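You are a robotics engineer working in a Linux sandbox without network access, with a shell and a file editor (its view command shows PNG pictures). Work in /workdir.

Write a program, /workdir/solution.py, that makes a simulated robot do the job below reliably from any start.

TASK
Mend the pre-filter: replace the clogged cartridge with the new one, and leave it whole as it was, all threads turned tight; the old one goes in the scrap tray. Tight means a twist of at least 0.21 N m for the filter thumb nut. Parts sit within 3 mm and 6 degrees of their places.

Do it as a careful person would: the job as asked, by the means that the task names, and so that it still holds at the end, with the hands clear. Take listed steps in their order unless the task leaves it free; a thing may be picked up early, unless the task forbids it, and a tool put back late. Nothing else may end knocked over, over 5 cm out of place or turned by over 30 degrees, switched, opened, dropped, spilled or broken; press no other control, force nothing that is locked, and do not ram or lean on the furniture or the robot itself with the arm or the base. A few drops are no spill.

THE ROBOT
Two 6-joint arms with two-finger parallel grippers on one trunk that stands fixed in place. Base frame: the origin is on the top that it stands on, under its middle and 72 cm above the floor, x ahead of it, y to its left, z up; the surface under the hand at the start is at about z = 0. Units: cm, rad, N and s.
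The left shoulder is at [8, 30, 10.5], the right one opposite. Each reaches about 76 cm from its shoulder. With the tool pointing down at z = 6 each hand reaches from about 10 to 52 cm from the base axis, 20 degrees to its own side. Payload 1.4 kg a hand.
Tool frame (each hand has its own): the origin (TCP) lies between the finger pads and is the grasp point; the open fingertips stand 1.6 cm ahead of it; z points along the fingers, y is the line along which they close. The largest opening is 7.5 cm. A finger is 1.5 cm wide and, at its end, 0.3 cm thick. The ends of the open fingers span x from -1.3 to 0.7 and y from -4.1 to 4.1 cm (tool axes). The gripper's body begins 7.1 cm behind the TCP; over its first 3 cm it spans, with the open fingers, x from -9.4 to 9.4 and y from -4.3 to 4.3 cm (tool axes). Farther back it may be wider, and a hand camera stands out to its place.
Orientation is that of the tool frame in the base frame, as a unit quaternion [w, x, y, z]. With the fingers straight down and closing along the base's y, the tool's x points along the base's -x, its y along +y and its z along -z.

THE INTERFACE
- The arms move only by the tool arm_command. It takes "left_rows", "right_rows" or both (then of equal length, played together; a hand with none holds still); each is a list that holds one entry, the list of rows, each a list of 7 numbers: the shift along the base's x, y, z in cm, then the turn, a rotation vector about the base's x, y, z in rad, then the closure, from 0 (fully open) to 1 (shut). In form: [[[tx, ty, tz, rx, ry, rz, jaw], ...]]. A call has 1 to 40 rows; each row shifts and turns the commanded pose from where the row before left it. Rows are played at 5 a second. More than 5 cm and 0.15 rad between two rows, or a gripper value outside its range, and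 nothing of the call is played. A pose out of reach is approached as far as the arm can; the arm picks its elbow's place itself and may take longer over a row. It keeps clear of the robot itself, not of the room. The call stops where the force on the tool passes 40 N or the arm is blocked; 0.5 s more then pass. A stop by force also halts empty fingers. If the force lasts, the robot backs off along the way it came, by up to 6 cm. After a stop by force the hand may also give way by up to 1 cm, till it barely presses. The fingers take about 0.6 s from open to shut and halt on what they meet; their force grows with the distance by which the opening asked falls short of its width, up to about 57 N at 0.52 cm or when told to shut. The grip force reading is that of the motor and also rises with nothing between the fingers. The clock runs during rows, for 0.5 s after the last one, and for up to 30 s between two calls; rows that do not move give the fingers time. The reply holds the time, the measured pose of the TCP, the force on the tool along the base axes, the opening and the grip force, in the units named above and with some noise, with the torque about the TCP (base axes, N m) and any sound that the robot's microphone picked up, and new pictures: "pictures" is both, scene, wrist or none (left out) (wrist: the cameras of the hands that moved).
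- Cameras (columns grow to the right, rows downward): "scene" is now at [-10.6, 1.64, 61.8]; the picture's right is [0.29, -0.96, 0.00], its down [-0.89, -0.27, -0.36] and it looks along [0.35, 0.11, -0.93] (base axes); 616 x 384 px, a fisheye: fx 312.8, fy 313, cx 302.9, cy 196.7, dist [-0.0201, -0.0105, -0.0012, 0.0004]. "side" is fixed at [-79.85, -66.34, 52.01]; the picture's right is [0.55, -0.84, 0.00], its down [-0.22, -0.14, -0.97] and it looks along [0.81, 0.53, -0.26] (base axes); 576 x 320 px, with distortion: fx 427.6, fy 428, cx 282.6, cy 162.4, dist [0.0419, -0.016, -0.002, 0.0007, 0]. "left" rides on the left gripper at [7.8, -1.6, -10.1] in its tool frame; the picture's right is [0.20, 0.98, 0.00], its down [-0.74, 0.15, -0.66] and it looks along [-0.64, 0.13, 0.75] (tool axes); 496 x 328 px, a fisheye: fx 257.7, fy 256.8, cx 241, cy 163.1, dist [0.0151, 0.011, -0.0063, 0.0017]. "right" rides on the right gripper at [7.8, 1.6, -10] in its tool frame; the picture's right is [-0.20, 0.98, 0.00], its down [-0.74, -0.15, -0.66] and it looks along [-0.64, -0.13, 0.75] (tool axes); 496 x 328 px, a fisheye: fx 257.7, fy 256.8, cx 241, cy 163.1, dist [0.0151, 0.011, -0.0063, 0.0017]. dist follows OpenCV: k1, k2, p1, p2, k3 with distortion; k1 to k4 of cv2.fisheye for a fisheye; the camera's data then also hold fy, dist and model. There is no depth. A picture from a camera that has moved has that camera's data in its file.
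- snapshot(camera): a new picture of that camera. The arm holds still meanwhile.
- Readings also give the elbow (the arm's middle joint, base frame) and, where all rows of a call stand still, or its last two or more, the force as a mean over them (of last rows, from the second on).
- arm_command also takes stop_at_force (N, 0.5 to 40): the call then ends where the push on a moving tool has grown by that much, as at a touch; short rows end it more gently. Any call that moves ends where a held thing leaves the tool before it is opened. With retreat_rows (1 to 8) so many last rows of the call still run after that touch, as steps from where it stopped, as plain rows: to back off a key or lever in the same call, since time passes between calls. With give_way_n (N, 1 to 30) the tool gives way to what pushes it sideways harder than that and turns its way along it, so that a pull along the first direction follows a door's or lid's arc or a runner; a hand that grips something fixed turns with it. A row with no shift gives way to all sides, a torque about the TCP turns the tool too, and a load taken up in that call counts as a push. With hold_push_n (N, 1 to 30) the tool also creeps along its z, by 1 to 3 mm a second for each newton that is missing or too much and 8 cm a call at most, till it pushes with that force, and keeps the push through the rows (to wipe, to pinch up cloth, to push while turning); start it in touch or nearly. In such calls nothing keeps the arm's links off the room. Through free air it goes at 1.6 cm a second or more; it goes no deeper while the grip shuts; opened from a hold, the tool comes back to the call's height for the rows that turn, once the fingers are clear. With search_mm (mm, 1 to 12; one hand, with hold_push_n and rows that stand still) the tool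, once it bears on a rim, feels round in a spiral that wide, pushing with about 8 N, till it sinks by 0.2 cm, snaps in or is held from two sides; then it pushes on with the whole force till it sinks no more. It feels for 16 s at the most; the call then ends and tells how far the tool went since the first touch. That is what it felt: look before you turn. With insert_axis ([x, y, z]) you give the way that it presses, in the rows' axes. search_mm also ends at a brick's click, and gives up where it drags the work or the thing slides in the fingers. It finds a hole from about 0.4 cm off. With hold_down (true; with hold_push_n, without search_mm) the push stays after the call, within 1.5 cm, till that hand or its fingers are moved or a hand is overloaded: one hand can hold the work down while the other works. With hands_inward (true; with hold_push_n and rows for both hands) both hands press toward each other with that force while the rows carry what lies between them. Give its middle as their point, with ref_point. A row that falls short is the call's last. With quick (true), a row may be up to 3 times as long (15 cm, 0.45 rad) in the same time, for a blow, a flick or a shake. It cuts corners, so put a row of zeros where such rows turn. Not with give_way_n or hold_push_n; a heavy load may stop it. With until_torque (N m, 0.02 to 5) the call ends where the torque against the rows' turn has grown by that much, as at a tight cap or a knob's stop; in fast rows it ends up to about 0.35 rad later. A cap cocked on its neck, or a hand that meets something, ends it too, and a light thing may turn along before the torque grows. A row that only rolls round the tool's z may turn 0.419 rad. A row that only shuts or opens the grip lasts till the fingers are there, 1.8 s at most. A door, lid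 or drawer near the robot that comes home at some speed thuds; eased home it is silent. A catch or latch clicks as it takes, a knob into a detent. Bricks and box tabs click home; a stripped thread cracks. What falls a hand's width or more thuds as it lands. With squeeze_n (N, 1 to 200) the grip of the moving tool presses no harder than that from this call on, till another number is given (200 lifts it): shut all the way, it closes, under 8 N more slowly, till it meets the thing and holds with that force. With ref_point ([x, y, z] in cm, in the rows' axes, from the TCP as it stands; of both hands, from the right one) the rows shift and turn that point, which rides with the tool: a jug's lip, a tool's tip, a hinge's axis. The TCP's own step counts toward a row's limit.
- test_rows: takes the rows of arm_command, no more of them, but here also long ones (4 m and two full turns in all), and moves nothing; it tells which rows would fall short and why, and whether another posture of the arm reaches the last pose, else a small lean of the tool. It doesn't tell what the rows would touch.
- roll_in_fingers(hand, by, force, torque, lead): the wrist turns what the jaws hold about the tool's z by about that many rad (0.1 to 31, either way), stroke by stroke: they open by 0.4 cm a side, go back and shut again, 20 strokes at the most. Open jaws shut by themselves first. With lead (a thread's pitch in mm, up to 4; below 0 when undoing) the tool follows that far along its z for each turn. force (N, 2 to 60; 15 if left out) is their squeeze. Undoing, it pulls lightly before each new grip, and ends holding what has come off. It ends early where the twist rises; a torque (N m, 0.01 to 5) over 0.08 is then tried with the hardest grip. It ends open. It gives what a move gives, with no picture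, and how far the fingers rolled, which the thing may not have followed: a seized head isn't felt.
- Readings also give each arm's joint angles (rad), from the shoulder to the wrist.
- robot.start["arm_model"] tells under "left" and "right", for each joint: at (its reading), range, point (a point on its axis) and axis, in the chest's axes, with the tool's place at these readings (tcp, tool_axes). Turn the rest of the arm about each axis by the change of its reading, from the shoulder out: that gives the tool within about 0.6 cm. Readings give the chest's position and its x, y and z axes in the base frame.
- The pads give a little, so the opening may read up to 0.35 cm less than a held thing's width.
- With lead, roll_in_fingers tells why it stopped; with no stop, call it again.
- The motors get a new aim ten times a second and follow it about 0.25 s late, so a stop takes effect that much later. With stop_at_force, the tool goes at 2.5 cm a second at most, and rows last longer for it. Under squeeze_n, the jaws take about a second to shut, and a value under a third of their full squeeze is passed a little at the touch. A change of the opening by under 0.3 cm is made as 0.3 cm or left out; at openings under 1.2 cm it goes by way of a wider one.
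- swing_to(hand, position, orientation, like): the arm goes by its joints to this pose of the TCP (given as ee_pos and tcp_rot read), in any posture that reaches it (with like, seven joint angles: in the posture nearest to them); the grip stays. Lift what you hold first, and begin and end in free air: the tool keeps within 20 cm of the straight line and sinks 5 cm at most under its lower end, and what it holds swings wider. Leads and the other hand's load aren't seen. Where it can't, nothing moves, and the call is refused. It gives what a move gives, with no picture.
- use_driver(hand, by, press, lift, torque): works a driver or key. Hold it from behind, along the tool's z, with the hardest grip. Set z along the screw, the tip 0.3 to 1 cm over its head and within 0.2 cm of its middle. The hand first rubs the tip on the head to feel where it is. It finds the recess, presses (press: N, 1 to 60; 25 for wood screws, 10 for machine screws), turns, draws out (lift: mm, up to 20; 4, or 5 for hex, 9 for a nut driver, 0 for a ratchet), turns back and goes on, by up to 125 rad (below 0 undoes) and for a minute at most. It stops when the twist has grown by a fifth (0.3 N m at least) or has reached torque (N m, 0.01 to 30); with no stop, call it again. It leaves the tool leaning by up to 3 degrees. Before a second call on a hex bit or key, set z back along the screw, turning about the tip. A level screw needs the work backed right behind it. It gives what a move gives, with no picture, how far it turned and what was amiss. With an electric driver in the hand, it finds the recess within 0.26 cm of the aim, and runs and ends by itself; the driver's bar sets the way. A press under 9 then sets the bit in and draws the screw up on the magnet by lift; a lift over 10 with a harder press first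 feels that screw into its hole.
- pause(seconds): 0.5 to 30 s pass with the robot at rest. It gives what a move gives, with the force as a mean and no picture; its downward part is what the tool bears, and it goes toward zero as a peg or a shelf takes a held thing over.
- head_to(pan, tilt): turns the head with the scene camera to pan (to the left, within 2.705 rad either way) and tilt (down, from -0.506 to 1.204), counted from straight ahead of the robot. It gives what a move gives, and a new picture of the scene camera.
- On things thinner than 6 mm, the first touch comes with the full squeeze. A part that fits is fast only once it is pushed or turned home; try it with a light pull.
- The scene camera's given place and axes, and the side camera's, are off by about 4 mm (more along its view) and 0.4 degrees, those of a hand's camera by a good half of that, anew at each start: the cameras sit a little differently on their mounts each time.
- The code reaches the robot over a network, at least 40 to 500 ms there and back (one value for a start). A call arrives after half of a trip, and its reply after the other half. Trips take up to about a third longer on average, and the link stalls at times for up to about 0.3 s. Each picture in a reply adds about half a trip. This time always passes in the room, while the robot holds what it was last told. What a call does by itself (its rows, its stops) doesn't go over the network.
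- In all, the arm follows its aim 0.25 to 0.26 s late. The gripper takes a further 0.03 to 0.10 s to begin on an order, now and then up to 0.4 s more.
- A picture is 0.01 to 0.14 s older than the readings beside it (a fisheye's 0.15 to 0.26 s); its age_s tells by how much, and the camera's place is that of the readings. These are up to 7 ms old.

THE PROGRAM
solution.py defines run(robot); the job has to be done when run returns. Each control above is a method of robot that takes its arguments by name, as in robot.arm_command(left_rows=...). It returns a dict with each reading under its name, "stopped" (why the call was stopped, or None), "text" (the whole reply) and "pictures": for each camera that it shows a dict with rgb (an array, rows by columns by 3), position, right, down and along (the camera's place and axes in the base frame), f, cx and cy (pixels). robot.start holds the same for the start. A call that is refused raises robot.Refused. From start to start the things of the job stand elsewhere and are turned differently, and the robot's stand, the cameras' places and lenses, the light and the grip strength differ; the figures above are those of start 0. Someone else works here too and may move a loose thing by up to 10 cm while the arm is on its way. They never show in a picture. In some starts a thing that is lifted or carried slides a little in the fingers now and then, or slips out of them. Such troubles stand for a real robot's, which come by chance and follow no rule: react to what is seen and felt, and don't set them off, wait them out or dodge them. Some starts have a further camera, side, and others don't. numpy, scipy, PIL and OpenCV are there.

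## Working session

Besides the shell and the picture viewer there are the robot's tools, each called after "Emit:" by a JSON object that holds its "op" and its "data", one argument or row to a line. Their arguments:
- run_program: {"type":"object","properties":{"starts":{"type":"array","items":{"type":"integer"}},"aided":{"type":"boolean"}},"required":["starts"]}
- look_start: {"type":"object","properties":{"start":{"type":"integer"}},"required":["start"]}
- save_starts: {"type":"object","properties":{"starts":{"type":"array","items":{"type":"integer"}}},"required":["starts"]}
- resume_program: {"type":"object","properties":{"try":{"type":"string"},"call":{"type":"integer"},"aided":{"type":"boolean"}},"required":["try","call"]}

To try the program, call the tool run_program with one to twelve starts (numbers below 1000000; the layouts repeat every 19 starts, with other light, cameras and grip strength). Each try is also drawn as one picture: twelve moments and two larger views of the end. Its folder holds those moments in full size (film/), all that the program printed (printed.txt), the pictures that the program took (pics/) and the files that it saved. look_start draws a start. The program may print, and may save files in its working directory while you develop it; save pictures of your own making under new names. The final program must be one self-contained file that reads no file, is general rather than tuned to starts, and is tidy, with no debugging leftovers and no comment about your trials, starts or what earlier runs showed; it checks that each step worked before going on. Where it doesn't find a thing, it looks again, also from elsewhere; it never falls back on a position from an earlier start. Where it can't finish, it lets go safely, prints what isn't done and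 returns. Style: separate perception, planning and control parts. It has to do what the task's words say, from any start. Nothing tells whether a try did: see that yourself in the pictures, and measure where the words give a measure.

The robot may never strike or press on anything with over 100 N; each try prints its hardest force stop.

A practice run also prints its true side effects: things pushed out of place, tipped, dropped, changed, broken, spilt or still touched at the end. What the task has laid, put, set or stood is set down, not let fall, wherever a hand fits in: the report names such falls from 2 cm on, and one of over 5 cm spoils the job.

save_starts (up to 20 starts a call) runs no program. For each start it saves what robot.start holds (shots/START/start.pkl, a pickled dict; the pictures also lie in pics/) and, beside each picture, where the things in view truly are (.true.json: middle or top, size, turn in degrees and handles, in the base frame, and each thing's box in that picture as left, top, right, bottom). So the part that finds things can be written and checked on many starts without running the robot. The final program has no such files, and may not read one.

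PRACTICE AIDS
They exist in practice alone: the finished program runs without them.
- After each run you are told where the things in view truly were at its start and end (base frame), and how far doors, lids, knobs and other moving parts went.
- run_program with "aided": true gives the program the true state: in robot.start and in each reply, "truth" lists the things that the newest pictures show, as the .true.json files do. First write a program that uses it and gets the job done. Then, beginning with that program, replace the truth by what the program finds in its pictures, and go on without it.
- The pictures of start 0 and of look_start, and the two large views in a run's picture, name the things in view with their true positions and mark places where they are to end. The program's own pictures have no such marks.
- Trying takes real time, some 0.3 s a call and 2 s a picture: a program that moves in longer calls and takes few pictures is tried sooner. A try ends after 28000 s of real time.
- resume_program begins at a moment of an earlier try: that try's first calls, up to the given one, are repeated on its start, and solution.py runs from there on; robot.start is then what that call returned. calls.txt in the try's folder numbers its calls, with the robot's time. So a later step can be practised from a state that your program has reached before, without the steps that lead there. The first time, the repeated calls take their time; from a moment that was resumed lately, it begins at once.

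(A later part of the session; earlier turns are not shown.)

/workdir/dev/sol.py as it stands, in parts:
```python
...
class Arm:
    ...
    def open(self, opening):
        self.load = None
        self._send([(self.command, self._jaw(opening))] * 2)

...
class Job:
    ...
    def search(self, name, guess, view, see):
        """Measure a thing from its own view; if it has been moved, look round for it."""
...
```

```bash
cd /workdir; cat src/50_plan.py; cat dev/tail.py; cat dev/build.py; cat dev/show.sh; cat dev/ed.py
```

```text
# =============================================================================
# Planning
# =============================================================================

SAFE_HEIGHT = 15.0             # nothing that the arm passes over is taller
NEAREST_VIEW = 16.0            # nearer to its foot the arm cannot hold the hand high
PARKED = 1.2                   # bearing of an idle arm, away from the other one
TRUNK_ROOM = 10.0
JOINT_MARGIN = 0.05
TURNS = (0.0, 0.45, -0.45, 0.8, -0.8, 1.2, -1.2, 1.6, -1.6)
EASINGS = ((0.3, 0), (-0.3, 0), (0, 0.25), (0, -0.25), (0.55, 0), (-0.55, 0))
PITCHES = (0.0, 0.1, 0.2, 0.25, 0.35, 0.45, 0.55, 0.65, 0.75, 0.85)

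# Views of the filter that set the joints' errors apart: height, turn, pitch, aside.
CALIBRATION_VIEWS = (
    (20.0, 0.0, 0.25, (-1, 0)), (19.0, 0.7, 0.2, (-1, -3)), (18.5, -0.7, 0.2, (-1, 3)),
    (17.5, 0.0, 0.45, (0, 0)), (17.0, 0.0, 0.1, (-3, -4.5)), (17.0, 0.8, 0.0, (-3, -2)),
    (17.0, 1.6, 0.0, (-2.5, 0)), (17.0, 0.0, 0.1, (-3, 4.5)), (17.0, -0.8, 0.0, (-3, 2)),
    (17.0, -1.6, 0.0, (-2.5, 0)), (16.8, 0.0, 0.0, (-4, 0)))


def choose_arm(arms, base, trays):
    """The arm that has the filter nearest, if the trays are within its reach."""
    def cost(arm):
        farthest = max(arm.model.range(tray) for tray in trays)
        return arm.model.range(base) + 2 * max(0.0, farthest - 62)
    return min(arms, key=cost)


def eased(count):
    """Shares of a way, one for each row, that end gently."""
    return np.r_[np.arange(1, count), count - 0.35, count - 0.1, count] / count


def straight(start, goal, step=2.5, turn=0.12):
    length = norm(goal.at - start.at)
    count = int(max(1, np.ceil(length / step),
                    np.ceil(norm(rotvec(goal.axes @ start.axes.T)) / turn)))
    shares = eased(count) if length / count > 0.6 else np.arange(1, count + 1) / count
    return [start.toward(goal, share) for share in shares]


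def arc(model, start, goal):
    """A way round the arm's foot, along which the hand keeps facing outward."""
    def polar(pose):
        bearing, yaw = model.bearing(pose.at), tool_yaw(pose.axes)
        place = np.array([bearing, model.range(pose.at), pose.at[2], wrap(yaw - bearing)])
        return place, Pose(np.zeros(3), rot(-yaw * UP) @ pose.axes)

    (first, first_lean), (last, last_lean) = polar(start), polar(goal)
    swing, stretch, rise, roll = np.abs(last - first)
    length = np.hypot(swing * max(first[1], last[1]), np.hypot(stretch, rise))
    angle = max(swing, roll, abs(last[0] + last[3] - first[0] - first[3]))
    angle += norm(rotvec(last_lean.axes @ first_lean.axes.T))
    way = []
    for share in eased(int(max(1, np.ceil(length / 3.2), np.ceil(angle / 0.12)))):
        bearing, reach, height, turn = first + share * (last - first)
        way.append(Pose(model.foot + reach * heading(bearing) + height * UP,
                        rot((bearing + turn) * UP) @ first_lean.toward(last_lean, share).axes))
    return way


def within_reach(model, pose, near, most=0.6):
    """The pose, leaning outward as far as the joints need; and its angles."""
    hinge = np.cross(heading(model.bearing(pose.at)), UP)
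    for lean in np.arange(0, most + 0.01, 0.04):
        leaning = Pose(pose.at, rot(lean * hinge) @ pose.axes)
        angles, margin = model.solve(leaning, near)
        if margin > JOINT_MARGIN:
            break
    return leaning, angles


def seed_angles(model, point):
    """Joint angles from which the inverse kinematics finds the usual posture."""
    return np.r_[model.rest[0] + model.hinges[0, 2] * model.bearing(point), model.rest[1:]]


def reachable(model, poses):
    return all(model.solve(pose, seed_angles(model, pose.at))[1] > JOINT_MARGIN
               for pose in poses)


def raised_to(model, pose, height):
    raised = pose.moved(max(0.0, height - pose.at[2]) * UP)
    return within_reach(model, raised, seed_angles(model, pose.at))[0]


def swing(model, table, start, goal):
    """An arc, drawn in toward the arm's foot as far as large things ask."""
    def drawn_in(pose, reach):
        return pose.moved(min(0.0, reach - model.range(pose.at)) * heading(model.bearing(pose.at)))

    def room(pose):
        load = min(pose.at[2], SAFE_HEIGHT) - table.rise(pose.at + ring(3.0)).max()
        return min(3, table.headroom(pose) // 1, load // 1)

    ways = [arc(model, start, goal)]
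    for reach in (27, 24, 21, 18):
        corners = start, drawn_in(start, reach), drawn_in(goal, reach), goal
        ways.append([pose for a, b in zip(corners, corners[1:]) if norm(b.at - a.at) > 0
                     for pose in arc(model, a, b)] or ways[0])
    return max(ways, key=lambda way: min(map(room, way)))


def route(model, table, start, goal, height):
    """Up, round at that height or more, and down."""
    first, last = raised_to(model, start, height), raised_to(model, goal, height)
    way = straight(start, first) if first.at[2] > start.at[2] + 0.3 else []
    near = seed_angles(model, start.at)
    for pose in swing(model, table, way[-1] if way else start, last):
        pose, near = within_reach(model, pose, near)
        way.append(pose)
    return way + straight(last, goal)


def roll(point, first, last, rise=0.0, pace=0.38):
    """A turn of the upright tool about a point, from one yaw to another."""
    shares = np.cumsum(np.r_[0.4, np.ones(int(abs(last - first) / pace)), 0.5, 0.1])
    return [Pose(point + share * rise * UP, tool_axes(first + share * (last - first)))
            for share in shares / shares[-1]]


def vantage(model, point, height, turn, pitch, aside):
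    """A tool pose at that height, aimed at a point that lies `aside` of its axis, or None."""
    bearing = model.bearing(point)
    for lean in np.arange(pitch, 0.9, 0.05):
        axes = rot(lean * np.cross(heading(bearing), UP)) @ tool_axes(bearing + turn)
        aim = point - axes[:, :2] @ aside
        at = aim + axes[:, 2] * (height - aim[2]) / axes[2, 2]
        pose = Pose(at + max(0.0, NEAREST_VIEW - model.range(at)) * heading(bearing), axes)
        if reachable(model, [pose]):
            x, y, z = pose.inner(point * FLAT + min(point[2], BLOCK.top) * UP) - model.mount.at
            return pose if -x > 0.2 * z and abs(y) < 0.7 * z else None
    return None


def lookouts(model, point):
    """Points to aim at in search of a thing that has left its place."""
    axes = rot(model.bearing(point) * UP)
    return [point * FLAT + axes @ offset
            for offset in ((0, 0, 0), (-6, 0, 0), (0, 8, 0), (0, -8, 0), (7, 0, 0))]


def parking(model, bearing):
    return Pose(model.foot + 22 * heading(bearing) + 20 * UP, tool_axes(bearing, 0.35))


def choose_spot(model, table, part, base, taken):
    """Bare table for a part, handy for the arm and clear of the other things."""
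    bearings, reaches = np.meshgrid(np.arange(-2.0, 2.0, 0.04), np.arange(18.0, 40.0))
    bearings, reaches = bearings.ravel(), reaches.ravel()
    outward = heading(bearings)
    spots = model.foot + reaches[:, None] * outward
    gaps = [table.clearance(spots) - part.opening / 2 - 1.5,
            norm((spots - base) * FLAT, axis=1) - 14.5,
            norm(spots + 5 * outward, axis=1) - TRUNK_ROOM]
    for other, pose in taken.items():
        gaps.append(norm((spots - pose.at) * FLAT, axis=1)
                    - (10.0 if max(part.height, other.height) > 3 else 8.0))
    room = np.min(gaps, 0)
    beyond = np.max([table.rise(spots + 11.5 * heading(bearings + turn))
                     for turn in (-0.45, 0, 0.45)], 0)
    cost = (0.4 * np.abs(bearings - model.bearing(base)) + ((reaches - 25) / 8) ** 2
            + 0.25 * np.maximum(2 - room, 0) + 10 * np.maximum(-room, 0)
            + 0.1 * beyond + 0.1 * np.maximum(8 - spots[:, 0], 0))
    if room[cost.argmin()] < -1.5:
        raise Trouble(f"there is no room on the table for the {part.name}")
    return spots[cost.argmin()]


def crowding(table, things, pose, opening):
    """How far the hand at a pose reaches into the room of (drum, place) things and the map."""
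    fingers = [Fingers(opening, np.zeros(3)).corners(FINGER_TIP + FINGER_ROOT, side)
               for side in (-1, 1)]
    hand = pose.outer(np.vstack([HAND_UNDERSIDE, *fingers]))
    gaps = [[table.headroom(pose)]]
    for drum, place in things:
        gaps.append(np.maximum(norm((hand - place) * FLAT, axis=1) - drum.radius,
                               hand[:, 2] - drum.top))
    return max(0.0, 2.0 - np.concatenate(gaps).min())


def legs(depth, stride):
    """Depths on the way down to `depth`, at most `stride` apart."""
    return np.linspace(0, depth, 1 + int(np.ceil(abs(depth) / stride)))[1:]


def next_probe(misses, yaw, scatter):
    """Where a hole most likely is, off the aim, after it was missed at these offsets."""
    places, play = grid(0.66, 0.03), 0.09
    local = places @ rot(yaw * UP) / (*scatter, 1)
    odds = (1 + (local ** 2).sum(1) / 6) ** -4
    for miss in misses:
        odds *= 1 - 0.85 * np.exp(-(norm(places - miss * FLAT, axis=1) / play) ** 4)
    caught = norm(places[:, None] - places, axis=-1) < play + 0.01
    return places[(caught @ odds).argmax()]


# ------------------------------------------------------------------ development only
import pickle as _pk, os as _os, traceback as _tb, time as _time, json as _json
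np.set_printoptions(linewidth=220, suppress=True, precision=2)
_run = run
_TN = {'cap': 'rod cap', 'thumb nut': 'filter thumb nut', 'cover': 'filter cover', 'barrel': 'filter barrel', 'seal': 'cartridge seal',
       'clogged cartridge': 'clogged cartridge', 'new cartridge': 'new cartridge', 'base': 'water filter base', 'scrap': 'scrap tray'}
class _Log:
    """Logs every call; first replays an old log up to the moment of a resume."""
    def __init__(s, robot, old=None):
        s.robot = robot; s.Refused = robot.Refused if robot else RuntimeError; s.old = old or []; s.log = [s.old[0] if old else robot.start]; s.start = s.log[0]; s.t = 0; s.truth = {}; s.note(s.start)
    def note(s, r):
        s.t = r.get('time', s.t)
        for x in r.get('truth') or []:
            if 'centre' in x: s.truth[x['name']] = x
    def __getattr__(s, name):
        def call(**kw):
            n = len(s.log)
            if n < len(s.old):
                r = s.old[n]
                if r['call'][0] != name: print('!! replay mismatch', n, name, r['call'][0])
            elif s.robot is None: raise SystemExit
            else:
                try: r = getattr(s.robot, name)(**kw)
                except s.robot.Refused as e: r = {'refused': str(e), 'text': 'refused ' + str(e)}
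                r['call'] = (name, kw)
            s.log.append(r); s.note(r)
            x = [l for l in r['text'].split('\n') if not l.startswith(('left_', 'right_', 'chest', 'head pan', 'time')) and 'joints allow' not in l and l.strip()]
            if name == 'test_rows': x = [l[:150] for l in x if 'would fall short' in r['text']][:2]
            if x or r.get('stopped'): print(f'      #{n} t={s.t} {name}', r.get('stopped') or '', *x)
            if 'refused' in r: raise s.Refused(r['refused'])
            return r
        return call
_S = {}
def _true(name):
    x = _S['R'].truth.get(_TN[name])
    return None if x is None else np.array([*x['centre'][:2], x['foot_top_z'][0]])
def _fmt(v):
    if isinstance(v, Part): return v.name
    if isinstance(v, Pose): return f'{v.at}'
    if isinstance(v, Fit): return f'{v.pose.at} s{v.support:.2f} n{v.count}'
    if isinstance(v, (float, np.floating)): return f'{v:.2f}'
    if isinstance(v, (tuple, list)): return '(' + ' '.join(_fmt(x) for x in v[:4]) + ')'
    if isinstance(v, (Picture, dict)) or callable(v): return ''
    return str(v)
def _rel(job, name, at):
    a, b = _true(name), _true('base')
    if a is None or b is None or job.base is None: return ''
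    return f" vs truth(rel) {(at - job.base.at - (a - b)) * 10} mm tilt {_S['R'].truth[_TN[name]]['tilt']}"
def _wrap(cls, name, after=None, before=False):
    f = getattr(cls, name) if cls else globals()[name]
    def g(*a, **k):
        R = _S['R']; args = ' '.join(_fmt(x) for x in (a[1:] if cls else a))
        if before: print(f'== #{len(R.log)} t={R.t} {name} {args}')
        r = f(*a, **k)
        if after: print(f'   #{len(R.log) - 1} t={R.t} {name} {args} -> {_fmt(r)} {after(r, *a, **k)}')
        return r
    setattr(cls, name, g) if cls else globals().__setitem__(name, g)
for _n in ('survey', 'calibrate', 'stow', 'unscrew', 'take_off_nut', 'discard', 'mount', 'screw_down', 'check', 'leave', 'recover'):
    if hasattr(Job, _n): _wrap(Job, _n, before=True)
_wrap(Job, 'survey', lambda r, j: f"{j.arm.side} base {j.base.at} {np.degrees(j.base.yaw):.0f} true {_true('base')} new {j.loose[NEW].at} {_true('new cartridge')} scrap {j.scrap_tray.at} {_true('scrap')}")
_wrap(Job, 'calibrate', lambda r, j: f"err {j.model.errors[:3]} {np.degrees(j.model.errors[3:])} mount {j.model.mount.at - j.model.drawn_mount.at} s{j.model.mount_support:.2f} wood {j.arm.wood}")

_cal = ArmModel.calibrate
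def _cal2(s, v, *a):
    r = _cal(s, v, *a); print(f'      calib {len(v)} {r[0]} misfit {r[1] * 10:.2f} mm'); return r
ArmModel.calibrate = _cal2
_bf = best_fit
def best_fit(picture, shape, guess, radius, *a, **k):
    f = _bf(picture, shape, guess, radius, *a, **k)
    if picture.rgb.shape[1] < 600 and len(shape) and (radius > NEAR or not hasattr(shape[0], 'radius') or len(shape) == 1): print(f"      #{len(_S['R'].log) - 1} fit r{radius} d {f.pose.at - guess.at} s{f.support:.2f} n{f.count}")
    return f
_wrap(Job, 'locate_filter', lambda r, j: f"{j.base.at} true {_true('base')}")
_wrap(Job, 'locate_part', lambda r, j, p: f"{j.loose[p].at}" + _rel(j, p.name, j.loose[p].at))
_wrap(Job, 'locate_scrap_tray', lambda r, j: f"{j.scrap_tray.at}" + _rel(j, 'scrap', j.scrap_tray.at))
_wrap(Job, 'measure_grasp', lambda r, j, *a: f"{j.grasp.at} w {j.arm.width}" + _rel(j, j.held.name, j.held_pose.at))
_wrap(Job, 'grip_axes', lambda r, j, p, s, t: f"pitch {np.arccos(-r[2, 2]):.2f} turn {wrap(tool_yaw(r) - j.model.bearing(s.at)):.2f}".replace('\n', '')) if 0 else None
_ga = Job.grip_axes
def _ga2(j, p, s, t):
    r = _ga(j, p, s, t); print(f"   grip {p.name} pitch {np.arccos(-r[2, 2]):.2f} turn {wrap(tool_yaw(r) - j.model.bearing(s.at)):.2f} from {s.at} to {t.at}"); return r
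Job.grip_axes = _ga2
_wrap(Job, 'pick', lambda r, j, *a: f"{j.grasp.at} w {j.arm.width}")
_wrap(Job, 'release', lambda r, j: f"{[p.name[:3] for p in j.stack]} {list(j.loose.values())[-1].at if j.loose else ''}")
_wrap(Job, 'recover', lambda r, j: f"{[p.name[:3] for p in j.stack]} { {k.name[:3]: v.at for k, v in j.loose.items()} }")
_wrap(Job, 'slide_down', lambda r, j: f"rest {(j.held_pose.at[2] - j.held.seat) * 10:.1f} off {(j.held_pose.at - j.base.at)[:2] * 10}")
_pe = Arm.peck
def _pe2(a, top, d):
    _pe(a, top, d); j = _S['job']; Y = rot(tool_yaw(top.axes) * UP)
    print(f"      #{len(_S['R'].log) - 1} peck level {j.level * 10:.1f} off {((j.held_pose.at - j.base.at) @ Y)[:2] * 10} drift {((a.pose.at - top.at) @ Y)[:2] * 10} F {a.reply[a.side + '_contact_force']} w {a.width}")
Arm.peck = _pe2
_ti = Trouble.__init__
def _ti2(s, *a): _ti(s, *a); print(f"!! #{len(_S['R'].log) - 1} t={_S['R'].t} TROUBLE", *a)
Trouble.__init__ = _ti2
_sh = see_held
def see_held(picture, part, guess, unsure):
    f = picture.fit(part.shape, guess, np.array([0.3, 0.08, unsure, 0.01, 0.02, 0.0]))
    print(f"      held fit d {guess.inner(f.pose.at) * 10} turn {np.degrees(rotvec(guess.axes.T @ f.pose.axes))} s{f.support:.2f} n{f.count}")
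    return _sh(picture, part, guess, unsure)
_wrap(Job, 'reach_nut', lambda r, j, *a: '')
_wrap(Job, 'tighten', lambda r, j, *a: ' '.join(str(int(100 * x.get(j.arm.side + '_ft_torque', [0] * 3)[2])) for x in _S['R'].log[-24:]))
_wrap(Arm, 'settle', lambda r, a, g, *x, **k: f"err {(a.pose.at - g.at) * 10}")
_wrap(Arm, 'feel', lambda r, a, g, *x, **k: f"moved {(a.pose.at - g.at) * 10} F {a.reply[a.side + '_contact_force']} w {a.width}")
_wrap(Arm, 'trim', lambda r, a, g: f"err {(a.pose.at - g.at) * 10} F {a.push} bias {a.bias * 1000}")
_wrap(Arm, 'shut', lambda r, a, *x: f"w {a.width}")
_st = Arm.stroke
def _st2(a, *x, **k):
    _st(a, *x, **k); print(f"      #{len(_S['R'].log) - 1} stroke t={_S['R'].t} {a.pose.at} w {a.width} T {a.twist} undone {_S['job'].undone:.1f}")
Job_init = Job.__init__
def _init(j, r): Job_init(j, r); _S['job'] = j
Job.__init__ = _init
Arm.stroke = _st2
def run(robot, old=None):
    if robot and robot.start['time'] > 0.5:
        path, n = open('/workdir/dev/resume.txt').read().split()
        old = _pk.load(open(f'/workdir/runs/{path}/log.pkl', 'rb'))[:int(n) + 1]
        print('>> resumed', old[-1].get('time'), robot.start['time'], old[-1].get('left_ee_pos'), robot.start['left_ee_pos'])
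    R = _S['R'] = _Log(robot, old)
    try: _run(R)
    except Exception: _tb.print_exc(file=__import__('sys').stdout)
    finally:
        print('calls', len(R.log), 'time', R.t)
        if robot: _pk.dump(R.log, open('log.pkl', 'wb'))
import glob,sys
s=''.join(open(f).read() for f in sorted(glob.glob('/workdir/src/*.py')))
open('/workdir/dev/sol.py','w').write(s)
if len(sys.argv)>1:
    tail='' if sys.argv[1]=='final' else open(f'/workdir/dev/{sys.argv[1]}.py').read()
    open('/workdir/solution.py','w').write(s+tail)
#!/bin/bash
# show.sh run start from to [width]
awk -v a=$3 -v b=$4 '{if(match($0,/#[0-9]+/)){n=substr($0,RSTART+1,RLENGTH-1)+0} if(n>=a&&n<=b)print}' /workdir/runs/$1_start$2/printed.txt | sed 's/; the commanded pose.*//; s/^ *//; s/ -> None//' | cut -c1-${5:-170}
def sub(f,a,b,n=1):
    f='/workdir/src/'+f; s=open(f).read(); assert a in s,(f,a); open(f,'w').write(s.replace(a,b,n))
def between(f,a,b,new):
    f='/workdir/src/'+f; s=open(f).read(); i=s.index(a); j=s.index(b,i+1) if b else len(s); open(f,'w').write(s[:i]+new+s[j:])
```

```bash
cd /workdir; cat src/10_base.py src/25_parts.py src/35_see.py src/40_model.py; cat dev/exp2.py; cat dev/rp.py; cat dev/dry.py
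```

```text
"""Replace the clogged cartridge of a water pre-filter with one arm.

The filter is a stack on a threaded rod: cartridge, seal, barrel, cover, thumb
nut and cap.  The head camera maps the table, the hand camera calibrates the
arm on the filter, and every part is then measured where it stands and again in
the fingers.  Lengths are in cm, angles in rad, forces in N.
"""

from dataclasses import dataclass, replace
from functools import partial
from typing import NamedTuple

import cv2
import numpy as np
from scipy import ndimage
from scipy.optimize import least_squares
from scipy.spatial.transform import Rotation

# =============================================================================
# Geometry
# =============================================================================

UP = np.array([0.0, 0.0, 1.0])
FLAT = np.array([1.0, 1.0, 0.0])
norm = np.linalg.norm


class Trouble(Exception):
    """A step could not be done."""


def rot(vector):
    return cv2.Rodrigues(np.asarray(vector, float))[0]


def rotvec(matrix):
    return Rotation.from_matrix(matrix).as_rotvec()


def wrap(angle):
    return (angle + np.pi) % (2 * np.pi) - np.pi


def unit(vectors):
    return vectors / (norm(vectors, axis=-1, keepdims=True) + 1e-12)


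def heading(angle):
    """Level unit vector(s) at that angle from the x axis."""
    return np.stack([np.cos(angle), np.sin(angle), np.zeros_like(angle)], -1)


def ring(radius):
    return radius * heading(np.arange(24) * np.pi / 12)


def grid(radius, step):
    """Level offsets that fill a disc."""
    ticks = np.arange(-int(radius / step), int(radius / step) + 1) * step
    points = np.stack(np.meshgrid(ticks, ticks, [0.0]), -1).reshape(-1, 3)
    return points[norm(points, axis=1) <= radius + 1e-9]


def tool_axes(yaw, pitch=0.0):
    """Fingers down, leaning outward by pitch in the direction yaw."""
    return rot(yaw * UP) @ rot([0, -pitch, 0]) @ np.diag([-1.0, 1.0, -1.0])


def tool_yaw(axes):
    return np.arctan2(-axes[0, 1], axes[1, 1])


class Pose(NamedTuple):
    at: np.ndarray
    axes: np.ndarray = np.eye(3)

    def outer(self, points):
        """From this frame into the one that it is given in."""
        return np.asarray(points) @ self.axes.T + self.at

    def inner(self, points):
        return (np.asarray(points) - self.at) @ self.axes

    def then(self, other):
        return Pose(self.outer(other.at), self.axes @ other.axes)

    def inverse(self):
        return Pose(-self.at @ self.axes, self.axes.T)

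    def moved(self, shift):
        return Pose(self.at + shift, self.axes)

    def nudged(self, step):
        """Shifted by step[:3] and turned by step[3:], in its own axes."""
        return self.then(Pose(step[:3], rot(step[3:])))

    def toward(self, other, share):
        turn = rotvec(other.axes @ self.axes.T)
        return Pose(self.at + share * (other.at - self.at),
                    rot(share * turn) @ self.axes)

    @property
    def yaw(self):
        return np.arctan2(self.axes[1, 0], self.axes[0, 0])

    @property
    def tilt(self):
        return np.arccos(np.clip(self.axes[2, 2], -1, 1))


def upright(point, yaw):
    return Pose(point, rot(yaw * UP))


def tool_reading(reply, side):
    w, x, y, z = reply[side + "_tcp_rot"]
    return Pose(np.array(reply[side + "_ee_pos"], float),
                Rotation.from_quat([x, y, z, w]).as_matrix())


def camera_reading(data):
    axes = np.array([data["right"], data["down"], data["along"]], float).T
    return Pose(np.array(data["position"], float),
                Rotation.from_matrix(axes).as_matrix())


# =============================================================================
# The things of the job
# =============================================================================

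ROD_TOP = 13.1
FINGER_REACH = 1.6             # the fingertips stand this far beyond the TCP


@dataclass(frozen=True)
class Part:
    """A part of the stack; its frame stands in the middle of its underside."""
    name: str
    drum: Drum
    height: float
    seat: float                # height of its underside in the whole filter
    gate: float                # height at which it can catch on the way down
    grip: float                # height of the TCP above its underside
    width: float               # as the fingers read it
    opening: float
    pitch: float               # least lean of the tool that holds it
    tint: tuple                # range of blue over red on its top
    clarity: float = 0.55      # least share of its outline that shows
    squeeze: float = 30.0
    scatter: tuple = (0.16, 0.12)      # of its hole, across and along the line of the grip
    rim: Rim = None

    @property
    def shape(self):
        return (self.rim or self.drum,)

    @property
    def hang(self):
        """How far below the TCP it reaches at the most, after a slide in the fingers."""
        return self.height + FINGER_REACH

    @property
    def leeway(self):
        """How much lower than planned the fingers may take it."""
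        return 0.9 if self.height > 3 else 0.2

    @property
    def top_ring(self):
        """Points on its top face."""
        radius = (self.rim.radius + self.rim.bore) / 2 if self.rim else 0.65 * self.drum.radius
        return ring(radius) + self.height * UP


CARTRIDGE = Drum(1.79, 0.0, 6.0, ANY, lid=True)
CAP = Part("cap", Drum(0.865, 0.0, 1.34, BLUE), 1.7, 12.4, ROD_TOP,
           2.05, 1.7, 4.0, 0.0, (2.0, 99))
NUT = Part("thumb nut", Drum(1.42, 0.1, 1.0, BRASS), 1.2, 11.1, ROD_TOP,
           2.0, 2.85, 4.6, 0.0, (0, 0.9))
COVER = Part("cover", Drum(2.85, 0.62, 1.51, BLUE), 1.5, 9.6, 12.46,
             2.55, 5.6, 7.5, 0.0, (1.9, 99))
BARREL = Part("barrel", Drum(2.8, 0.0, 7.2, solid=False), 7.2, 3.0, 3.5,
              6.2, 5.4, 7.5, 0.25, (0.8, 2.4), 0.45, 50.0, (0.24, 0.14), Rim(2.8, 2.5, 7.2))
SEAL = Part("seal", Drum(1.9, 0.0, 1.05, DARK), 1.1, 9.0, ROD_TOP,
            2.05, 3.6, 6.0, 0.0, (1.1, 3.2), squeeze=16.0)
OLD = Part("clogged cartridge", CARTRIDGE, 6.0, 3.0, ROD_TOP,
           5.2, 3.35, 6.0, 0.25, (0, 1.25), 0.4)
NEW = Part("new cartridge", CARTRIDGE, 6.0, 3.0, ROD_TOP,
           4.8, 3.35, 6.0, 0.2, (1.25, 3.2), 0.45)

LOOSE_NUT = replace(NUT, seat=11.7)    # where its thread begins
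THREAD_PITCH = 0.1
FULL_THREAD = 2 * np.pi * (LOOSE_NUT.seat - NUT.seat) / THREAD_PITCH
COVER_MIDDLE = 10.5
ROD = Drum(0.3, 3.0, ROD_TOP - 0.1, ANY)
BLOCK = Plate(9.63, 7.3, 2.87, GREY)
SCRAP_TRAY = Plate(11.9, 11.9, 2.45, GREY)
SCRAP_FLOOR = 0.4
FILTER_BULK = (Drum(6.5, 0.0, 3.0), Drum(3.0, 0.0, CAP.seat + CAP.height))
ARM_FOOT = Drum(5.5, 0.0, 14.0)
BLUE_TRAY_WIDTH = 10.0
BLUE_FLOOR = 0.5


def filter_shape(stack):
    """The filter's base with these parts on its rod."""
    pieces = [BLOCK]
    for part in stack:
        drum = part.drum.raised(part.seat)
        if part is BARREL:
            pieces.append(replace(drum, solid=COVER in stack))
        elif part.seat >= COVER.seat or (COVER not in stack
                                         and (part is SEAL or BARREL not in stack)):
            pieces.append(drum)
    if not stack:
        pieces.append(ROD)
    return tuple(pieces)


# =============================================================================
# Perception: the things, from the hand camera
# =============================================================================
# Each function searches within `radius` of a guess and gives None if it fails.

NEAR, FAR = 2.5, 12.0
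STANDING = np.array([0.5, 0.5, 0.12, 0.005, 0.005, 0.1])
ANY_WAY = np.array([1.0, 1.0, 1.0, 0.04, 0.04, 0.15])


def half_turn(radius):
    """Turns to try for an oblong: only a thing that was moved may have turned."""
    return np.arange(12) * np.pi / 12 if radius > 2 * NEAR else (0.0,)


def see_landmark(picture, stack, guess, radius):
    """Fit of the whole filter about its cover, for a camera whose pose is unsure."""
    shape = tuple(piece.raised(-COVER_MIDDLE) for piece in filter_shape(stack))
    top = best_fit(picture, shape[1:], guess.moved(COVER_MIDDLE * UP), radius, ANY_WAY)
    fit = best_of(picture.fit(shape, top.pose.nudged(np.r_[np.zeros(5), turn]), ANY_WAY, reach=7)
                  for turn in half_turn(radius))
    return fit if fit.support > 0.6 and fit.count > 60 else None


def see_filter(picture, stack, guess, radius, blockers=()):
    fit = best_fit(picture, filter_shape(stack), guess, radius, STANDING, blockers,
                   half_turn(radius))
    if fit.support > 0.5 and fit.count > 40:
        return upright(fit.pose.outer(ROD_TOP * UP) * FLAT, fit.pose.yaw)
    return None


def see_part(picture, part, guess, radius, unsure=0.15):
    """A standing part, whose height is known to within `unsure`."""
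    def accept(pose):
        colour = picture.colour(pose.outer(part.top_ring))
        return colour is not None and part.tint[0] < tint(colour) < part.tint[1]

    spread = np.array([0.5, 0.5, unsure if radius <= NEAR else 0.5, 0.01, 0.01, 0.0])
    fit = best_fit(picture, part.shape, guess, radius, spread, accept=accept)
    return Pose(fit.pose.at) if fit.support > part.clarity and fit.count > 15 else None


def see_scrap_tray(picture, guess, radius, blockers=()):
    spread = np.array([1.0, 1.0, 0.8, 0.02, 0.02, 0.15])
    fit = best_fit(picture, (SCRAP_TRAY,), guess, radius + 3, spread, blockers, half_turn(FAR)[:6])
    return upright(fit.pose.at, fit.pose.yaw) if fit.support > 0.45 and fit.count > 30 else None


def see_held(picture, part, guess, unsure):
    """A part in the fingers; its frame has its y along the line of the grip."""
    fit = picture.fit(part.shape, guess, np.array([0.3, 0.08, unsure, 0.01, 0.02, 0.0]))
    return fit.pose if fit.support > 0.6 * part.clarity else None

# =============================================================================
# Perception: where the arm truly is
# =============================================================================

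JOINTS = [0, 1, 3, 4, 5, 6]    # the third of the seven readings is no joint
LEAST_BEND = 0.45              # of the elbow; a straighter arm cannot follow a line
BACKLASH = np.array([2.8, 0.6, 0.6, 1.7, 2.0, 3.5]) * 1e-3


class Sighting(NamedTuple):
    """An upright landmark as the hand camera saw it."""
    angles: np.ndarray
    pose: Pose                 # in the camera's frame
    scale: np.ndarray          # turns a miss of its place and its lean into standard errors
    height: float              # its true height


class ArmModel:
    """Kinematics as read, and as corrected by the hand camera.

    The errors are a shift of the TCP in the resting posture, a turn of the whole
    arm, and an offset for each joint after the first.
    """

    USUAL = np.r_[0, 0, 0.1, np.radians([0, -1.0, 0, 0.6, 0.15, 0, 0, 0])]
    SPREAD = np.r_[0.15, 0.15, 0.15, np.radians([0.25, 0.3, 0.6, 0.4, 0.5, 3.5, 2.5, 3.5])]
    MOUNT_SPREAD = np.array([0.25] * 3 + [0.004] * 3)
    VIEW_NOISE = np.array([0.04] * 3 + [0.002] * 2)

    def __init__(self, start, side):
        model, chest = start["arm_model"][side], np.array(start["chest position"])
        self.side = side
        self.rest = np.array(model["at"])[JOINTS]
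        self.limits = np.array(model["range"])[JOINTS]
        self.limits[2, 0] = LEAST_BEND
        self.pivots = np.array(model["point"])[JOINTS] + chest
        self.hinges = unit(np.array(model["axis"])[JOINTS])
        self.tool = Pose(np.array(model["tcp"]) + chest,
                         Rotation.from_matrix(np.array(model["tool_axes"]).T).as_matrix())
        self.foot = self.pivots[0] * FLAT
        self.drawn_mount = tool_reading(start, side).inverse().then(
            camera_reading(start["pictures"][side]))
        self.mount, self.mount_support = self.drawn_mount, 0.0
        self.assume(self.USUAL)

    def chain(self, angles):
        """The tool's pose, and each joint's place and axis, as they read."""
        link, places, axes = Pose(np.zeros(3)), [], []
        for pivot, hinge, angle in zip(self.pivots, self.hinges, angles - self.rest):
            places.append(link.outer(pivot))
            axes.append(link.axes @ hinge)
            turn = rot(hinge * angle)
            link = link.then(Pose(pivot - turn @ pivot, turn))
        return link.then(self.tool), np.array(places), np.array(axes)

    def as_read(self, angles):
        return self.chain(angles)[0]

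    def assume(self, errors):
        turn = rot(errors[3:6])
        self.errors, self.offsets = errors, np.r_[0, errors[6:]]
        resting = turn @ self.as_read(self.rest + self.offsets).at
        self.footing = Pose(self.tool.at + errors[:3] - resting, turn)

    def pose(self, angles):
        """The tool's true pose."""
        return self.footing.then(self.as_read(angles + self.offsets))

    def solve(self, pose, near):
        """Joint angles for a true pose, and their margin to the joints' stops."""
        goal, angles = self.footing.inverse().then(pose), near + self.offsets
        for _ in range(60):
            tool, places, axes = self.chain(angles)
            miss = np.r_[goal.at - tool.at, 20 * rotvec(goal.axes @ tool.axes.T)]
            if norm(miss) < 1e-3:
                break
            slope = np.vstack([np.cross(axes, tool.at - places).T, 20 * axes.T])
            step = np.linalg.solve(slope.T @ slope + 0.5 * np.eye(6), slope.T @ miss)
            angles = angles + step * min(1, 0.4 / np.abs(step).max())
        angles = angles - self.offsets
        margin = np.minimum(angles - self.limits[:, 0], self.limits[:, 1] - angles).min()
        return angles, min(margin, 1 - 20 * norm(miss))

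    def clipped(self, angles):
        """The angles, kept off the joints' stops."""
        return np.clip(angles, self.limits[:, 0] + 0.02, self.limits[:, 1] - 0.02)

    def angles_of(self, reply):
        """Joint readings, refined by the finer reading of the tool's pose."""
        angles = np.array(reply[self.side + "_joint angles"])[JOINTS]
        tool, places, axes = self.chain(angles)
        read = tool_reading(reply, self.side)
        slope = np.vstack([np.cross(axes, tool.at - places).T / 0.006,
                           axes.T / 0.0009, np.eye(6) / 0.0006])
        miss = np.r_[(read.at - tool.at) / 0.006,
                     rotvec(read.axes @ tool.axes.T) / 0.0009, np.zeros(6)]
        return angles + np.linalg.lstsq(slope, miss, rcond=None)[0]

    def limbs(self, angles):
        """Balls, as (point, radius), that cover the arm and its hand."""
        tool, places, _ = self.chain(angles)
        balls = [(a + share * (b - a), 5.0) for a, b in zip(places, places[1:])
                 for share in np.linspace(0, 1, 2 + int(norm(b - a) / 3))]
        hand = [((5, 0, -10), 7.0), ((-4, 0, -9), 7.5), ((0, 0, -3), 6.5)]
        return balls + [(tool.outer(point), radius) for point, radius in hand]

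    def bearing(self, point):
        return np.arctan2(*(point - self.foot)[1::-1])

    def range(self, point):
        return norm((point - self.foot)[..., :2], axis=-1)

    def fit_mount(self, data, opening, wood):
        """Take the camera's place on the hand from the fingertips in its picture."""
        drawn = self.drawn_mount
        picture = Picture(data, Pose(np.zeros(3), drawn.axes), wood)
        fit = picture.fit((Fingers(opening, drawn.at),), Pose(np.zeros(3)),
                          self.MOUNT_SPREAD, reach=12)
        if fit.support > self.mount_support:
            self.mount = Pose(drawn.at).then(fit.pose.inverse()).then(picture.pose)
            self.mount_support = fit.support

    def sighting(self, angles, picture, fit, height):
        turn = np.kron(np.eye(2), fit.pose.axes)[:5, :5]
        scatter = np.linalg.inv(fit.information + 1e-2 * np.eye(6))[:5, :5]
        scatter = turn @ scatter @ turn.T + np.diag(self.VIEW_NOISE ** 2)
        return Sighting(angles, picture.pose.inverse().then(fit.pose),
                        np.linalg.inv(2 * np.linalg.cholesky(scatter)), height)

    def _miss(self, seen, landmark):
        pose = self.pose(seen.angles).then(self.mount).then(seen.pose)
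        return np.r_[np.r_[landmark, seen.height] - pose.at, np.cross(pose.axes[:, 2], UP)[:2]]

    def calibrate(self, sightings, landmark):
        """Fit the errors to sightings of a landmark; gives its place and the misfit.

        The place that it was known to have counts only as long as it fits in.
        """
        def damped(misses, limit):
            return misses / (1 + misses @ misses / limit ** 2) ** 0.4

        def residuals(values):
            self.assume(values[2:])
            return np.concatenate([
                (self.errors - self.USUAL) / self.SPREAD,
                damped((values[:2] - landmark[:2]) / 0.6, 2),
                *(damped(seen.scale @ self._miss(seen, values[:2]), 5) for seen in sightings)])

        seen = self.pose(sightings[-1].angles).then(self.mount).then(sightings[-1].pose)
        values = least_squares(residuals, np.r_[seen.at[:2], self.errors],
                               x_scale=np.r_[1, 1, self.SPREAD], ftol=1e-4, max_nfev=15).x
        self.assume(values[2:])
        misses = [norm(self._miss(seen, values[:2])[:3]) for seen in sightings]
        return np.r_[values[:2], 0], np.mean(misses)

_old_slide = Job.slide_down
def _exp(j):
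    if j.held is not COVER: return _old_slide(j)
    arm, line = j.arm, j.arm.goal
    Y = rot(tool_yaw(line.axes) * UP)
    def where(): return ((j.held_pose.at - j.base.at) @ Y)[:2] * 10
    def at(h, x, y): return line.moved(Y @ (x, y, 0) + (h - line.then(j.grasp).at[2]) * UP)
    def tr():
        t = _S['R'].truth.get('filter cover'); return t and t['tilt']
    def h(): return j.held_pose.at[2]
    rng = np.random.default_rng(1)
    def stick():
        for _ in range(4):
            a = rng.uniform(0, 6.3)
            _pe(arm, at(10.9, .17 * np.cos(a), .17 * np.sin(a)), 0.75)
            if h() > 10.4: return
    for trial in range(5):
        for press, amp, step in ((0.3, 0.3, 0.1), (0.5, 0.4, 0.1)):
            stick(); h0 = h(); out = []
            a0 = rng.uniform(0, 6.3)
            for k in range(12):
                a = a0 + k * (np.pi + 0.55)
                arm.move(at(h0 - press, amp * np.cos(a), amp * np.sin(a)), step=step, free=False)
                out.append(f'{h():.2f}({arm.push:.0f})')
                if h() < h0 - 0.13: break
            print('>> sweep', press, amp, len(out), ' '.join(out), 'tilt', tr())
    for trial in range(3):
        stick()
        r = _S['R'].arm_command(left_rows=[[[0, 0, 0, 0, 0, 0, 1.0]] * 3], hold_push_n=4, search_mm=3, insert_axis=[0, 0, -1])
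        arm._take(r); print('>> search', round(h(), 2), 'tilt', tr(), r['time'], [l for l in r['text'].split('\n') if not l.startswith(('left_', 'right_', 'chest', 'head pan', 'time'))])
        arm.resync()
    raise SystemExit
Job.slide_down = _exp
_run0 = run
def run(robot):
    try: _run0(robot)
    except SystemExit: pass

"""Replay a log with the solution that made it; hook(S) may wrap things."""
import pickle,sys,io,contextlib,importlib.util,numpy as np
def replay(run,st,hook=None,upto=None,show=False):
    spec=importlib.util.spec_from_file_location('S',f'/workdir/dev/data/sol_{run}.py'); S=importlib.util.module_from_spec(spec); spec.loader.exec_module(S)
    L=pickle.load(open(f'/workdir/runs/{run}_start{st}/log.pkl','rb'))
    if hook: hook(S)
    out=io.StringIO()
    with contextlib.redirect_stdout(out):
        try: S.run(None,old=L[:upto])
        except SystemExit: pass
    if 'mismatch' in out.getvalue(): print('MISMATCH')
    if 'Traceback' in out.getvalue(): print(out.getvalue()[-1500:])
    return S,L
def idx(S): return len(S._S['R'].log)-1
import pickle,sys,io,contextlib,importlib.util
spec=importlib.util.spec_from_file_location('S','/workdir/solution.py'); S=importlib.util.module_from_spec(spec); spec.loader.exec_module(S)
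L=pickle.load(open(f'/workdir/runs/{sys.argv[1]}/log.pkl','rb'))
try: S.run(None,old=L)
except SystemExit: pass
```

```bash
cd /workdir; cat src/30_map.py; ls runs | tail -30; ls dev
```

```text
# =============================================================================
# Perception: the table, from the head camera
# =============================================================================

def tint(rgb):
    return rgb[..., 2] / (rgb[..., 0] + 1e-3)


def is_wood(rgb):
    logs = np.log(np.maximum(rgb, 1e-3))
    return ((np.abs(logs[..., 2] - logs[..., 0]) < 0.27)
            & (np.abs(logs[..., 1] - logs[..., 0]) < 0.13) & (rgb[..., 0] > 0.4))


def is_tray_blue(rgb):
    return ((tint(rgb) > 2.1) & (rgb[..., 2] > 0.7)
            & (np.abs(rgb[..., 1] - 0.57 * rgb[..., 2]) < 0.1 * rgb[..., 2]))


def best_of(fits):
    return max(filter(None, fits), key=lambda fit: fit.support * fit.count, default=None)


def best_fit(picture, shape, guess, radius, spread, blockers=(), turns=(0.0,), accept=None):
    """The best match of a standing shape within `radius` of a guess."""
    step = spacing(picture.pose.at - guess.outer(max(piece.top for piece in shape) * UP))
    shifts, starts = grid(radius, 0.8 * step), []
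    for turn in turns:
        pose = guess.nudged(np.r_[np.zeros(5), turn])
        merit = picture.scan(shape, pose, shifts, blockers)
        for _ in range(3):
            best = merit.argmax()
            starts.append((merit[best], pose.moved(shifts[best])))
            merit[norm(shifts - shifts[best], axis=1) < 4 * step] = 0
    starts.sort(key=lambda start: -start[0])
    fits = [picture.fit(shape, pose, spread, blockers, reach=4) for _, pose in starts[:4]]
    fits = [fit for fit in fits if accept is None or accept(fit.pose)]
    return max(fits, key=lambda fit: fit.support * min(1, fit.count / 40),
               default=Fit(guess, np.zeros((6, 6)), 0.0, 0))


class TableMap:
    """Which cells of the table are bare wood, and what stands on the others."""

    CELL = 0.5
    CORNER = np.array([-15.0, -70.0, 0.0])
    LARGE = 9.0                # a thing of this radius may be tall, like the leaflet
    STEEPEST = 2.2             # it is taken to rise so fast from its near edge
    SPREAD = np.array([0.5, 0.5, 0.2, 0.004, 0.004, 0.15])

    def __init__(self):
        index = np.stack(np.meshgrid(np.arange(140), np.arange(280), [0], indexing="ij"), -1)
        self.cells = self.CORNER + self.CELL * index[:, :, 0]
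        self.wood, self.blue, self.large = np.zeros((3, *self.cells.shape[:2]), bool)
        self.tone = None
        self.picture = None

    def add(self, data, limbs):
        """Take in a picture; limbs are (point, radius) balls that hide the table."""
        if self.tone is None:
            front = grid(14, 1) * (1, 2.5, 1) + (17, 0, 0)
            self.tone = Picture(data, camera_reading(data)).colour(front)
        picture = Picture(data, camera_reading(data), self.tone)
        for point, radius in limbs:
            size = picture.focal[0] * radius / norm(point - picture.pose.at)
            cv2.circle(picture.clear, picture.project(point).astype(int), int(size), 0, -1)
        pixels = picture.project(self.cells)
        colours = picture.read(cv2.GaussianBlur(picture.rgb, (0, 0), 1.0), pixels)
        self.wood = is_wood(colours) | (self.wood & ~picture.shows(pixels))
        self.blue |= is_tray_blue(colours)
        taken = ~ndimage.binary_opening(self.wood, np.ones((7, 7)))
        deep = self._depth(taken) > self.LARGE
        self.large = taken & (self._depth(~deep) < 1.45 * self.LARGE)
        self.picture = picture

    def _depth(self, layer):
        """How far inside the marked region each cell lies."""
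        return ndimage.distance_transform_edt(layer) * self.CELL

    def read(self, layer, points):
        index = np.round((points - self.CORNER) / self.CELL).astype(int)[..., :2]
        index = np.clip(index, 0, np.array(layer.shape) - 1)
        return layer[index[..., 0], index[..., 1]]

    def clearance(self, points):
        """Distance to the nearest cell that is not bare wood."""
        taken = ndimage.binary_opening(~self.wood, np.ones((2, 2)))
        return self.read(self._depth(~taken), points)

    def rise(self, points):
        """How tall a large thing may be at these places."""
        inward = unit((self.picture.pose.at - points) * FLAT)
        lines = points[:, None] + np.arange(13)[:, None] * inward[:, None]
        return self.STEEPEST * self.read(self.large, lines).cumprod(1).sum(1)

    def headroom(self, pose):
        """Height of the hand at a pose over the large things."""
        body = pose.outer(HAND_UNDERSIDE)
        return (body[:, 2] - self.rise(body)).min()

    def wood_near(self, point, radius):
        return self.cells[self.wood & (norm((self.cells - point) * FLAT, axis=-1) < radius)]

    def _islands(self):
        """Middles of the things that have mostly wood around them."""
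        taken = ndimage.gaussian_filter((~self.wood).astype(float), 3 / self.CELL)
        peaks = (taken == ndimage.maximum_filter(taken, 9)) & (taken > 0.4)
        return [point for point in self.cells[peaks] if self._stands_free(point)]

    def _stands_free(self, point, share=0.35):
        return self.read(self.wood, point + ring(10)).mean() > share

    def _find(self, shape, radius, turns, probe, tints, taken=()):
        def accept(pose):
            colour = self.picture.colour(pose.outer(probe))
            return (colour is not None and tints[0] < tint(colour) < tints[1]
                    and self._stands_free(pose.at)
                    and all(norm(pose.at - point) > 9 for point in taken))

        fits = [best_fit(self.picture, shape, Pose(point), radius, self.SPREAD,
                         turns=turns, accept=accept) for point in self._islands()]
        return best_of(fit for fit in fits if fit.support > 0.45 and fit.count > 9)

    def find_filter(self, stack):
        return self._find(filter_shape(stack), 7, np.arange(12) * np.pi / 12,
                          ring(2.3) + NUT.seat * UP, COVER.tint)

    def find_scrap_tray(self, taken):
        return self._find((SCRAP_TRAY,), 4, np.arange(8) * np.pi / 16,
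                          grid(4, 1), (0.9, 2.1), taken)

    def find_blue_tray(self, base):
        """The middle of the largest blue patch off the filter and the trunk, or None."""
        eye, cover = self.picture.pose.at, base + COVER_MIDDLE * UP
        behind_cover = eye + (cover - eye) * eye[2] / (eye[2] - cover[2])
        blue = (self.blue & (self.cells[..., 0] > 5) & (norm(self.cells - base, axis=-1) > 8)
                & (norm(self.cells - behind_cover, axis=-1) > 5.5))
        share = ndimage.uniform_filter(blue.astype(float), int(BLUE_TRAY_WIDTH / self.CELL))
        for index in np.argsort(-share, axis=None)[:np.count_nonzero(share > 0.2)]:
            point = self.cells.reshape(-1, 3)[index]
            if self._stands_free(point, 0.5):
                return self.cells[blue & (norm(self.cells - point, axis=-1) < 8)].mean(0)
        return None
016_start33
016_start34
016_start36
016_start38
017_start20
017_start23
017_start24
017_start25
017_start26
017_start29
017_start30
017_start31
017_start32
017_start35
017_start36
017_start37
018_start39
018_start40
018_start41
018_start42
018_start43
018_start44
018_start45
018_start46
018_start47
018_start48
018_start50
019_start43
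020_start43
021_start43
__pycache__
a1.py
b1.py
b2.py
ba.py
build.py
c1.py
c2.py
c3.py
c4.py
cal_start0.npy
cal_start2.npy
cam.py
data
dry.py
ds.py
dump.py
e17.py
e18.py
e20.py
e30.py
ed.py
edge.py
em.py
em2.py
em3.py
exp.py
exp1.py
exp2.py
f1.py
f2.py
f3.py
f4.py
g1.py
gauge.py
kin.py
lib.py
lib2.py
lm.py
mont.py
n1.py
n2.py
o1.py
q1.py
q10.py
q11.py
q12.py
q13.py
q14.py
q15.py
q16.py
q17.py
q18.py
q2.py
q20.py
q21.py
q22.py
q23.py
q24.py
q3.py
q4.py
q5.py
q6.py
q7.py
q8.py
q9.py
r1.py
r2.py
resume.txt
rp.py
s1.py
sfm.py
show.sh
sol.py
src_014
src_015
src_016
src_017
t1.py
t2.py
t20.py
t21.py
t22.py
t23.py
t24.py
t25.py
t3.py
t4.py
t5.py
t6.py
t7.py
t8.py
t9.py
tail.py
v1.py
v2.py
v3.py
v4.py
viz.py
```

```bash
cd /workdir; cat > dev/q25.py <<'EOF'
import glob,re,sys,collections
for run in sys.argv[1:]:
  for f in sorted(glob.glob(f'/workdir/runs/{run}_start*/printed.txt')):
    part=None;n=0;out=[]
    for l in open(f):
        m=re.match(r'== #\d+ t=\S+ mount (.*)',l)
        if m: part=m.group(1).strip()[:5];n=0
        if ' peck ' in l: n=0
        if ' feel ' in l: n+=1
        m=re.search(r'slide_down.*rest (\S+)',l)
        if m: out.append(f'{part}:{n}:{m.group(1)}')
    print(f.split('/')[-2],*out)
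EOF
python dev/q25.py 016 017 018
```

```text
016_start21 new c:1:0.0 seal:1:-0.4 barre:1:-1.3 cover:3:1.2 thumb:1:-0.1 cap:1:1.2
016_start22 new c:1:0.2 seal:1:0.3 barre:1:-1.7 cover:4:2.7 thumb:1:-0.0 cap:1:1.2
016_start25 new c:1:0.6 seal:1:0.2
016_start27 new c:2:0.2 seal:3:-0.2 barre:1:-1.4 cover:5:-0.2 thumb:1:0.3 cap:1:1.1
016_start29 new c:1:1.3 seal:1:0.1
016_start30 new c:1:0.6 seal:1:0.0 barre:1:-1.5 cover:2:2.5 thumb:1:0.1 cap:1:1.2
016_start31 new c:2:0.2 seal:1:0.2 barre:1:-1.5 cover:2:-0.2 thumb:1:0.3 cap:1:1.2
016_start32 new c:1:0.6 seal:1:0.7
016_start33 new c:1:1.5 seal:1:-0.1 barre:1:-1.3 cover:2:3.0 thumb:1:0.3 cap:1:1.4
016_start34 new c:1:1.6 seal:1:-0.5 barre:1:-1.0 cover:4:-0.1 thumb:1:0.0 cap:1:1.1
016_start36 new c:1:0.2
016_start38 new c:1:0.5 seal:1:-0.1 barre:1:-1.4 cover:5:0.3 thumb:1:-0.1 cap:1:1.2
017_start20 new c:4:0.8 seal:1:0.1 barre:1:-1.8 cover:2:2.1 thumb:1:-0.3 cap:1:0.9
017_start23 new c:2:0.6 seal:3:-0.5 barre:1:-1.6 cover:7:-0.1 thumb:1:-0.2 cap:1:1.2
017_start24 new c:2:0.5 seal:3:-0.1 barre:1:-1.4 cover:1:-0.3 thumb:1:-0.2 cap:1:1.7
017_start25 new c:2:0.4 seal:1:0.4 barre:1:-0.6 cover:5:3.3 thumb:1:-0.1 cap:1:1.4
017_start26 new c:2:0.4 seal:3:0.2 barre:1:-1.8 cover:2:0.2 thumb:1:0.1 cap:1:1.2
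017_start29 new c:3:0.4 seal:1:0.7 barre:1:-1.2 cover:4:0.7 thumb:1:0.0 cap:1:1.5
017_start30 new c:3:0.9 seal:1:0.3 barre:1:-1.8 cover:6:-0.1 thumb:1:0.2 cap:1:1.5
017_start31 new c:1:0.6 seal:3:0.2 barre:1:-1.3 cover:5:2.8 thumb:1:0.2 cap:1:1.6
017_start32 new c:2:0.4 seal:1:0.6 barre:1:-1.0 cover:3:0.5 thumb:1:-0.0 cap:1:1.4
017_start35 new c:2:0.3 seal:3:-0.3 barre:1:-1.8 cover:1:2.4 thumb:1:-0.1 cap:1:1.1
017_start36 new c:2:0.4 seal:1:0.0 barre:1:-2.0 cover:3:-0.1 thumb:1:0.1 cap:1:1.1
017_start37 new c:1:0.4 seal:1:-0.4 barre:1:-1.1 cover:3:3.2 thumb:1:0.1 cap:1:1.1
018_start39 new c:3:0.2 seal:1:0.7 barre:1:-1.9 cover:4:0.0 thumb:1:-0.2 cap:1:1.3
018_start40 new c:2:0.4 seal:1:-0.4 barre:1:-1.7 cover:5:-0.1 thumb:1:0.1 cap:1:1.4
018_start41 new c:2:0.6 seal:3:0.5 barre:1:-1.6 cover:1:-0.2 thumb:1:0.2 cap:1:1.0
018_start42 new c:1:-0.2 seal:3:-0.3 barre:1:-1.8 cover:3:-0.1 thumb:1:0.1 cap:1:1.4
018_start43 new c:2:0.3 seal:1:1.1 barre:1:-1.3
018_start44 new c:2:0.6 seal:3:0.6 barre:1:-2.0 cover:5:-0.1 thumb:1:0.2 cap:1:1.2
018_start45 new c:2:0.3
018_start46 new c:1:0.3 seal:3:0.3 barre:1:-1.8 cover:2:3.1 thumb:1:0.4 cap:1:1.5
018_start47 new c:2:0.4 seal:1:-0.1 barre:1:-1.2 cover:2:-0.6 thumb:1:-0.1 cap:1:1.2
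018_start48 new c:2:0.4 seal:3:0.5
018_start50 new c:1:0.3 seal:3:0.3 barre:1:-1.3 cover:1:0.9 thumb:1:0.1 cap:1:1.4
```

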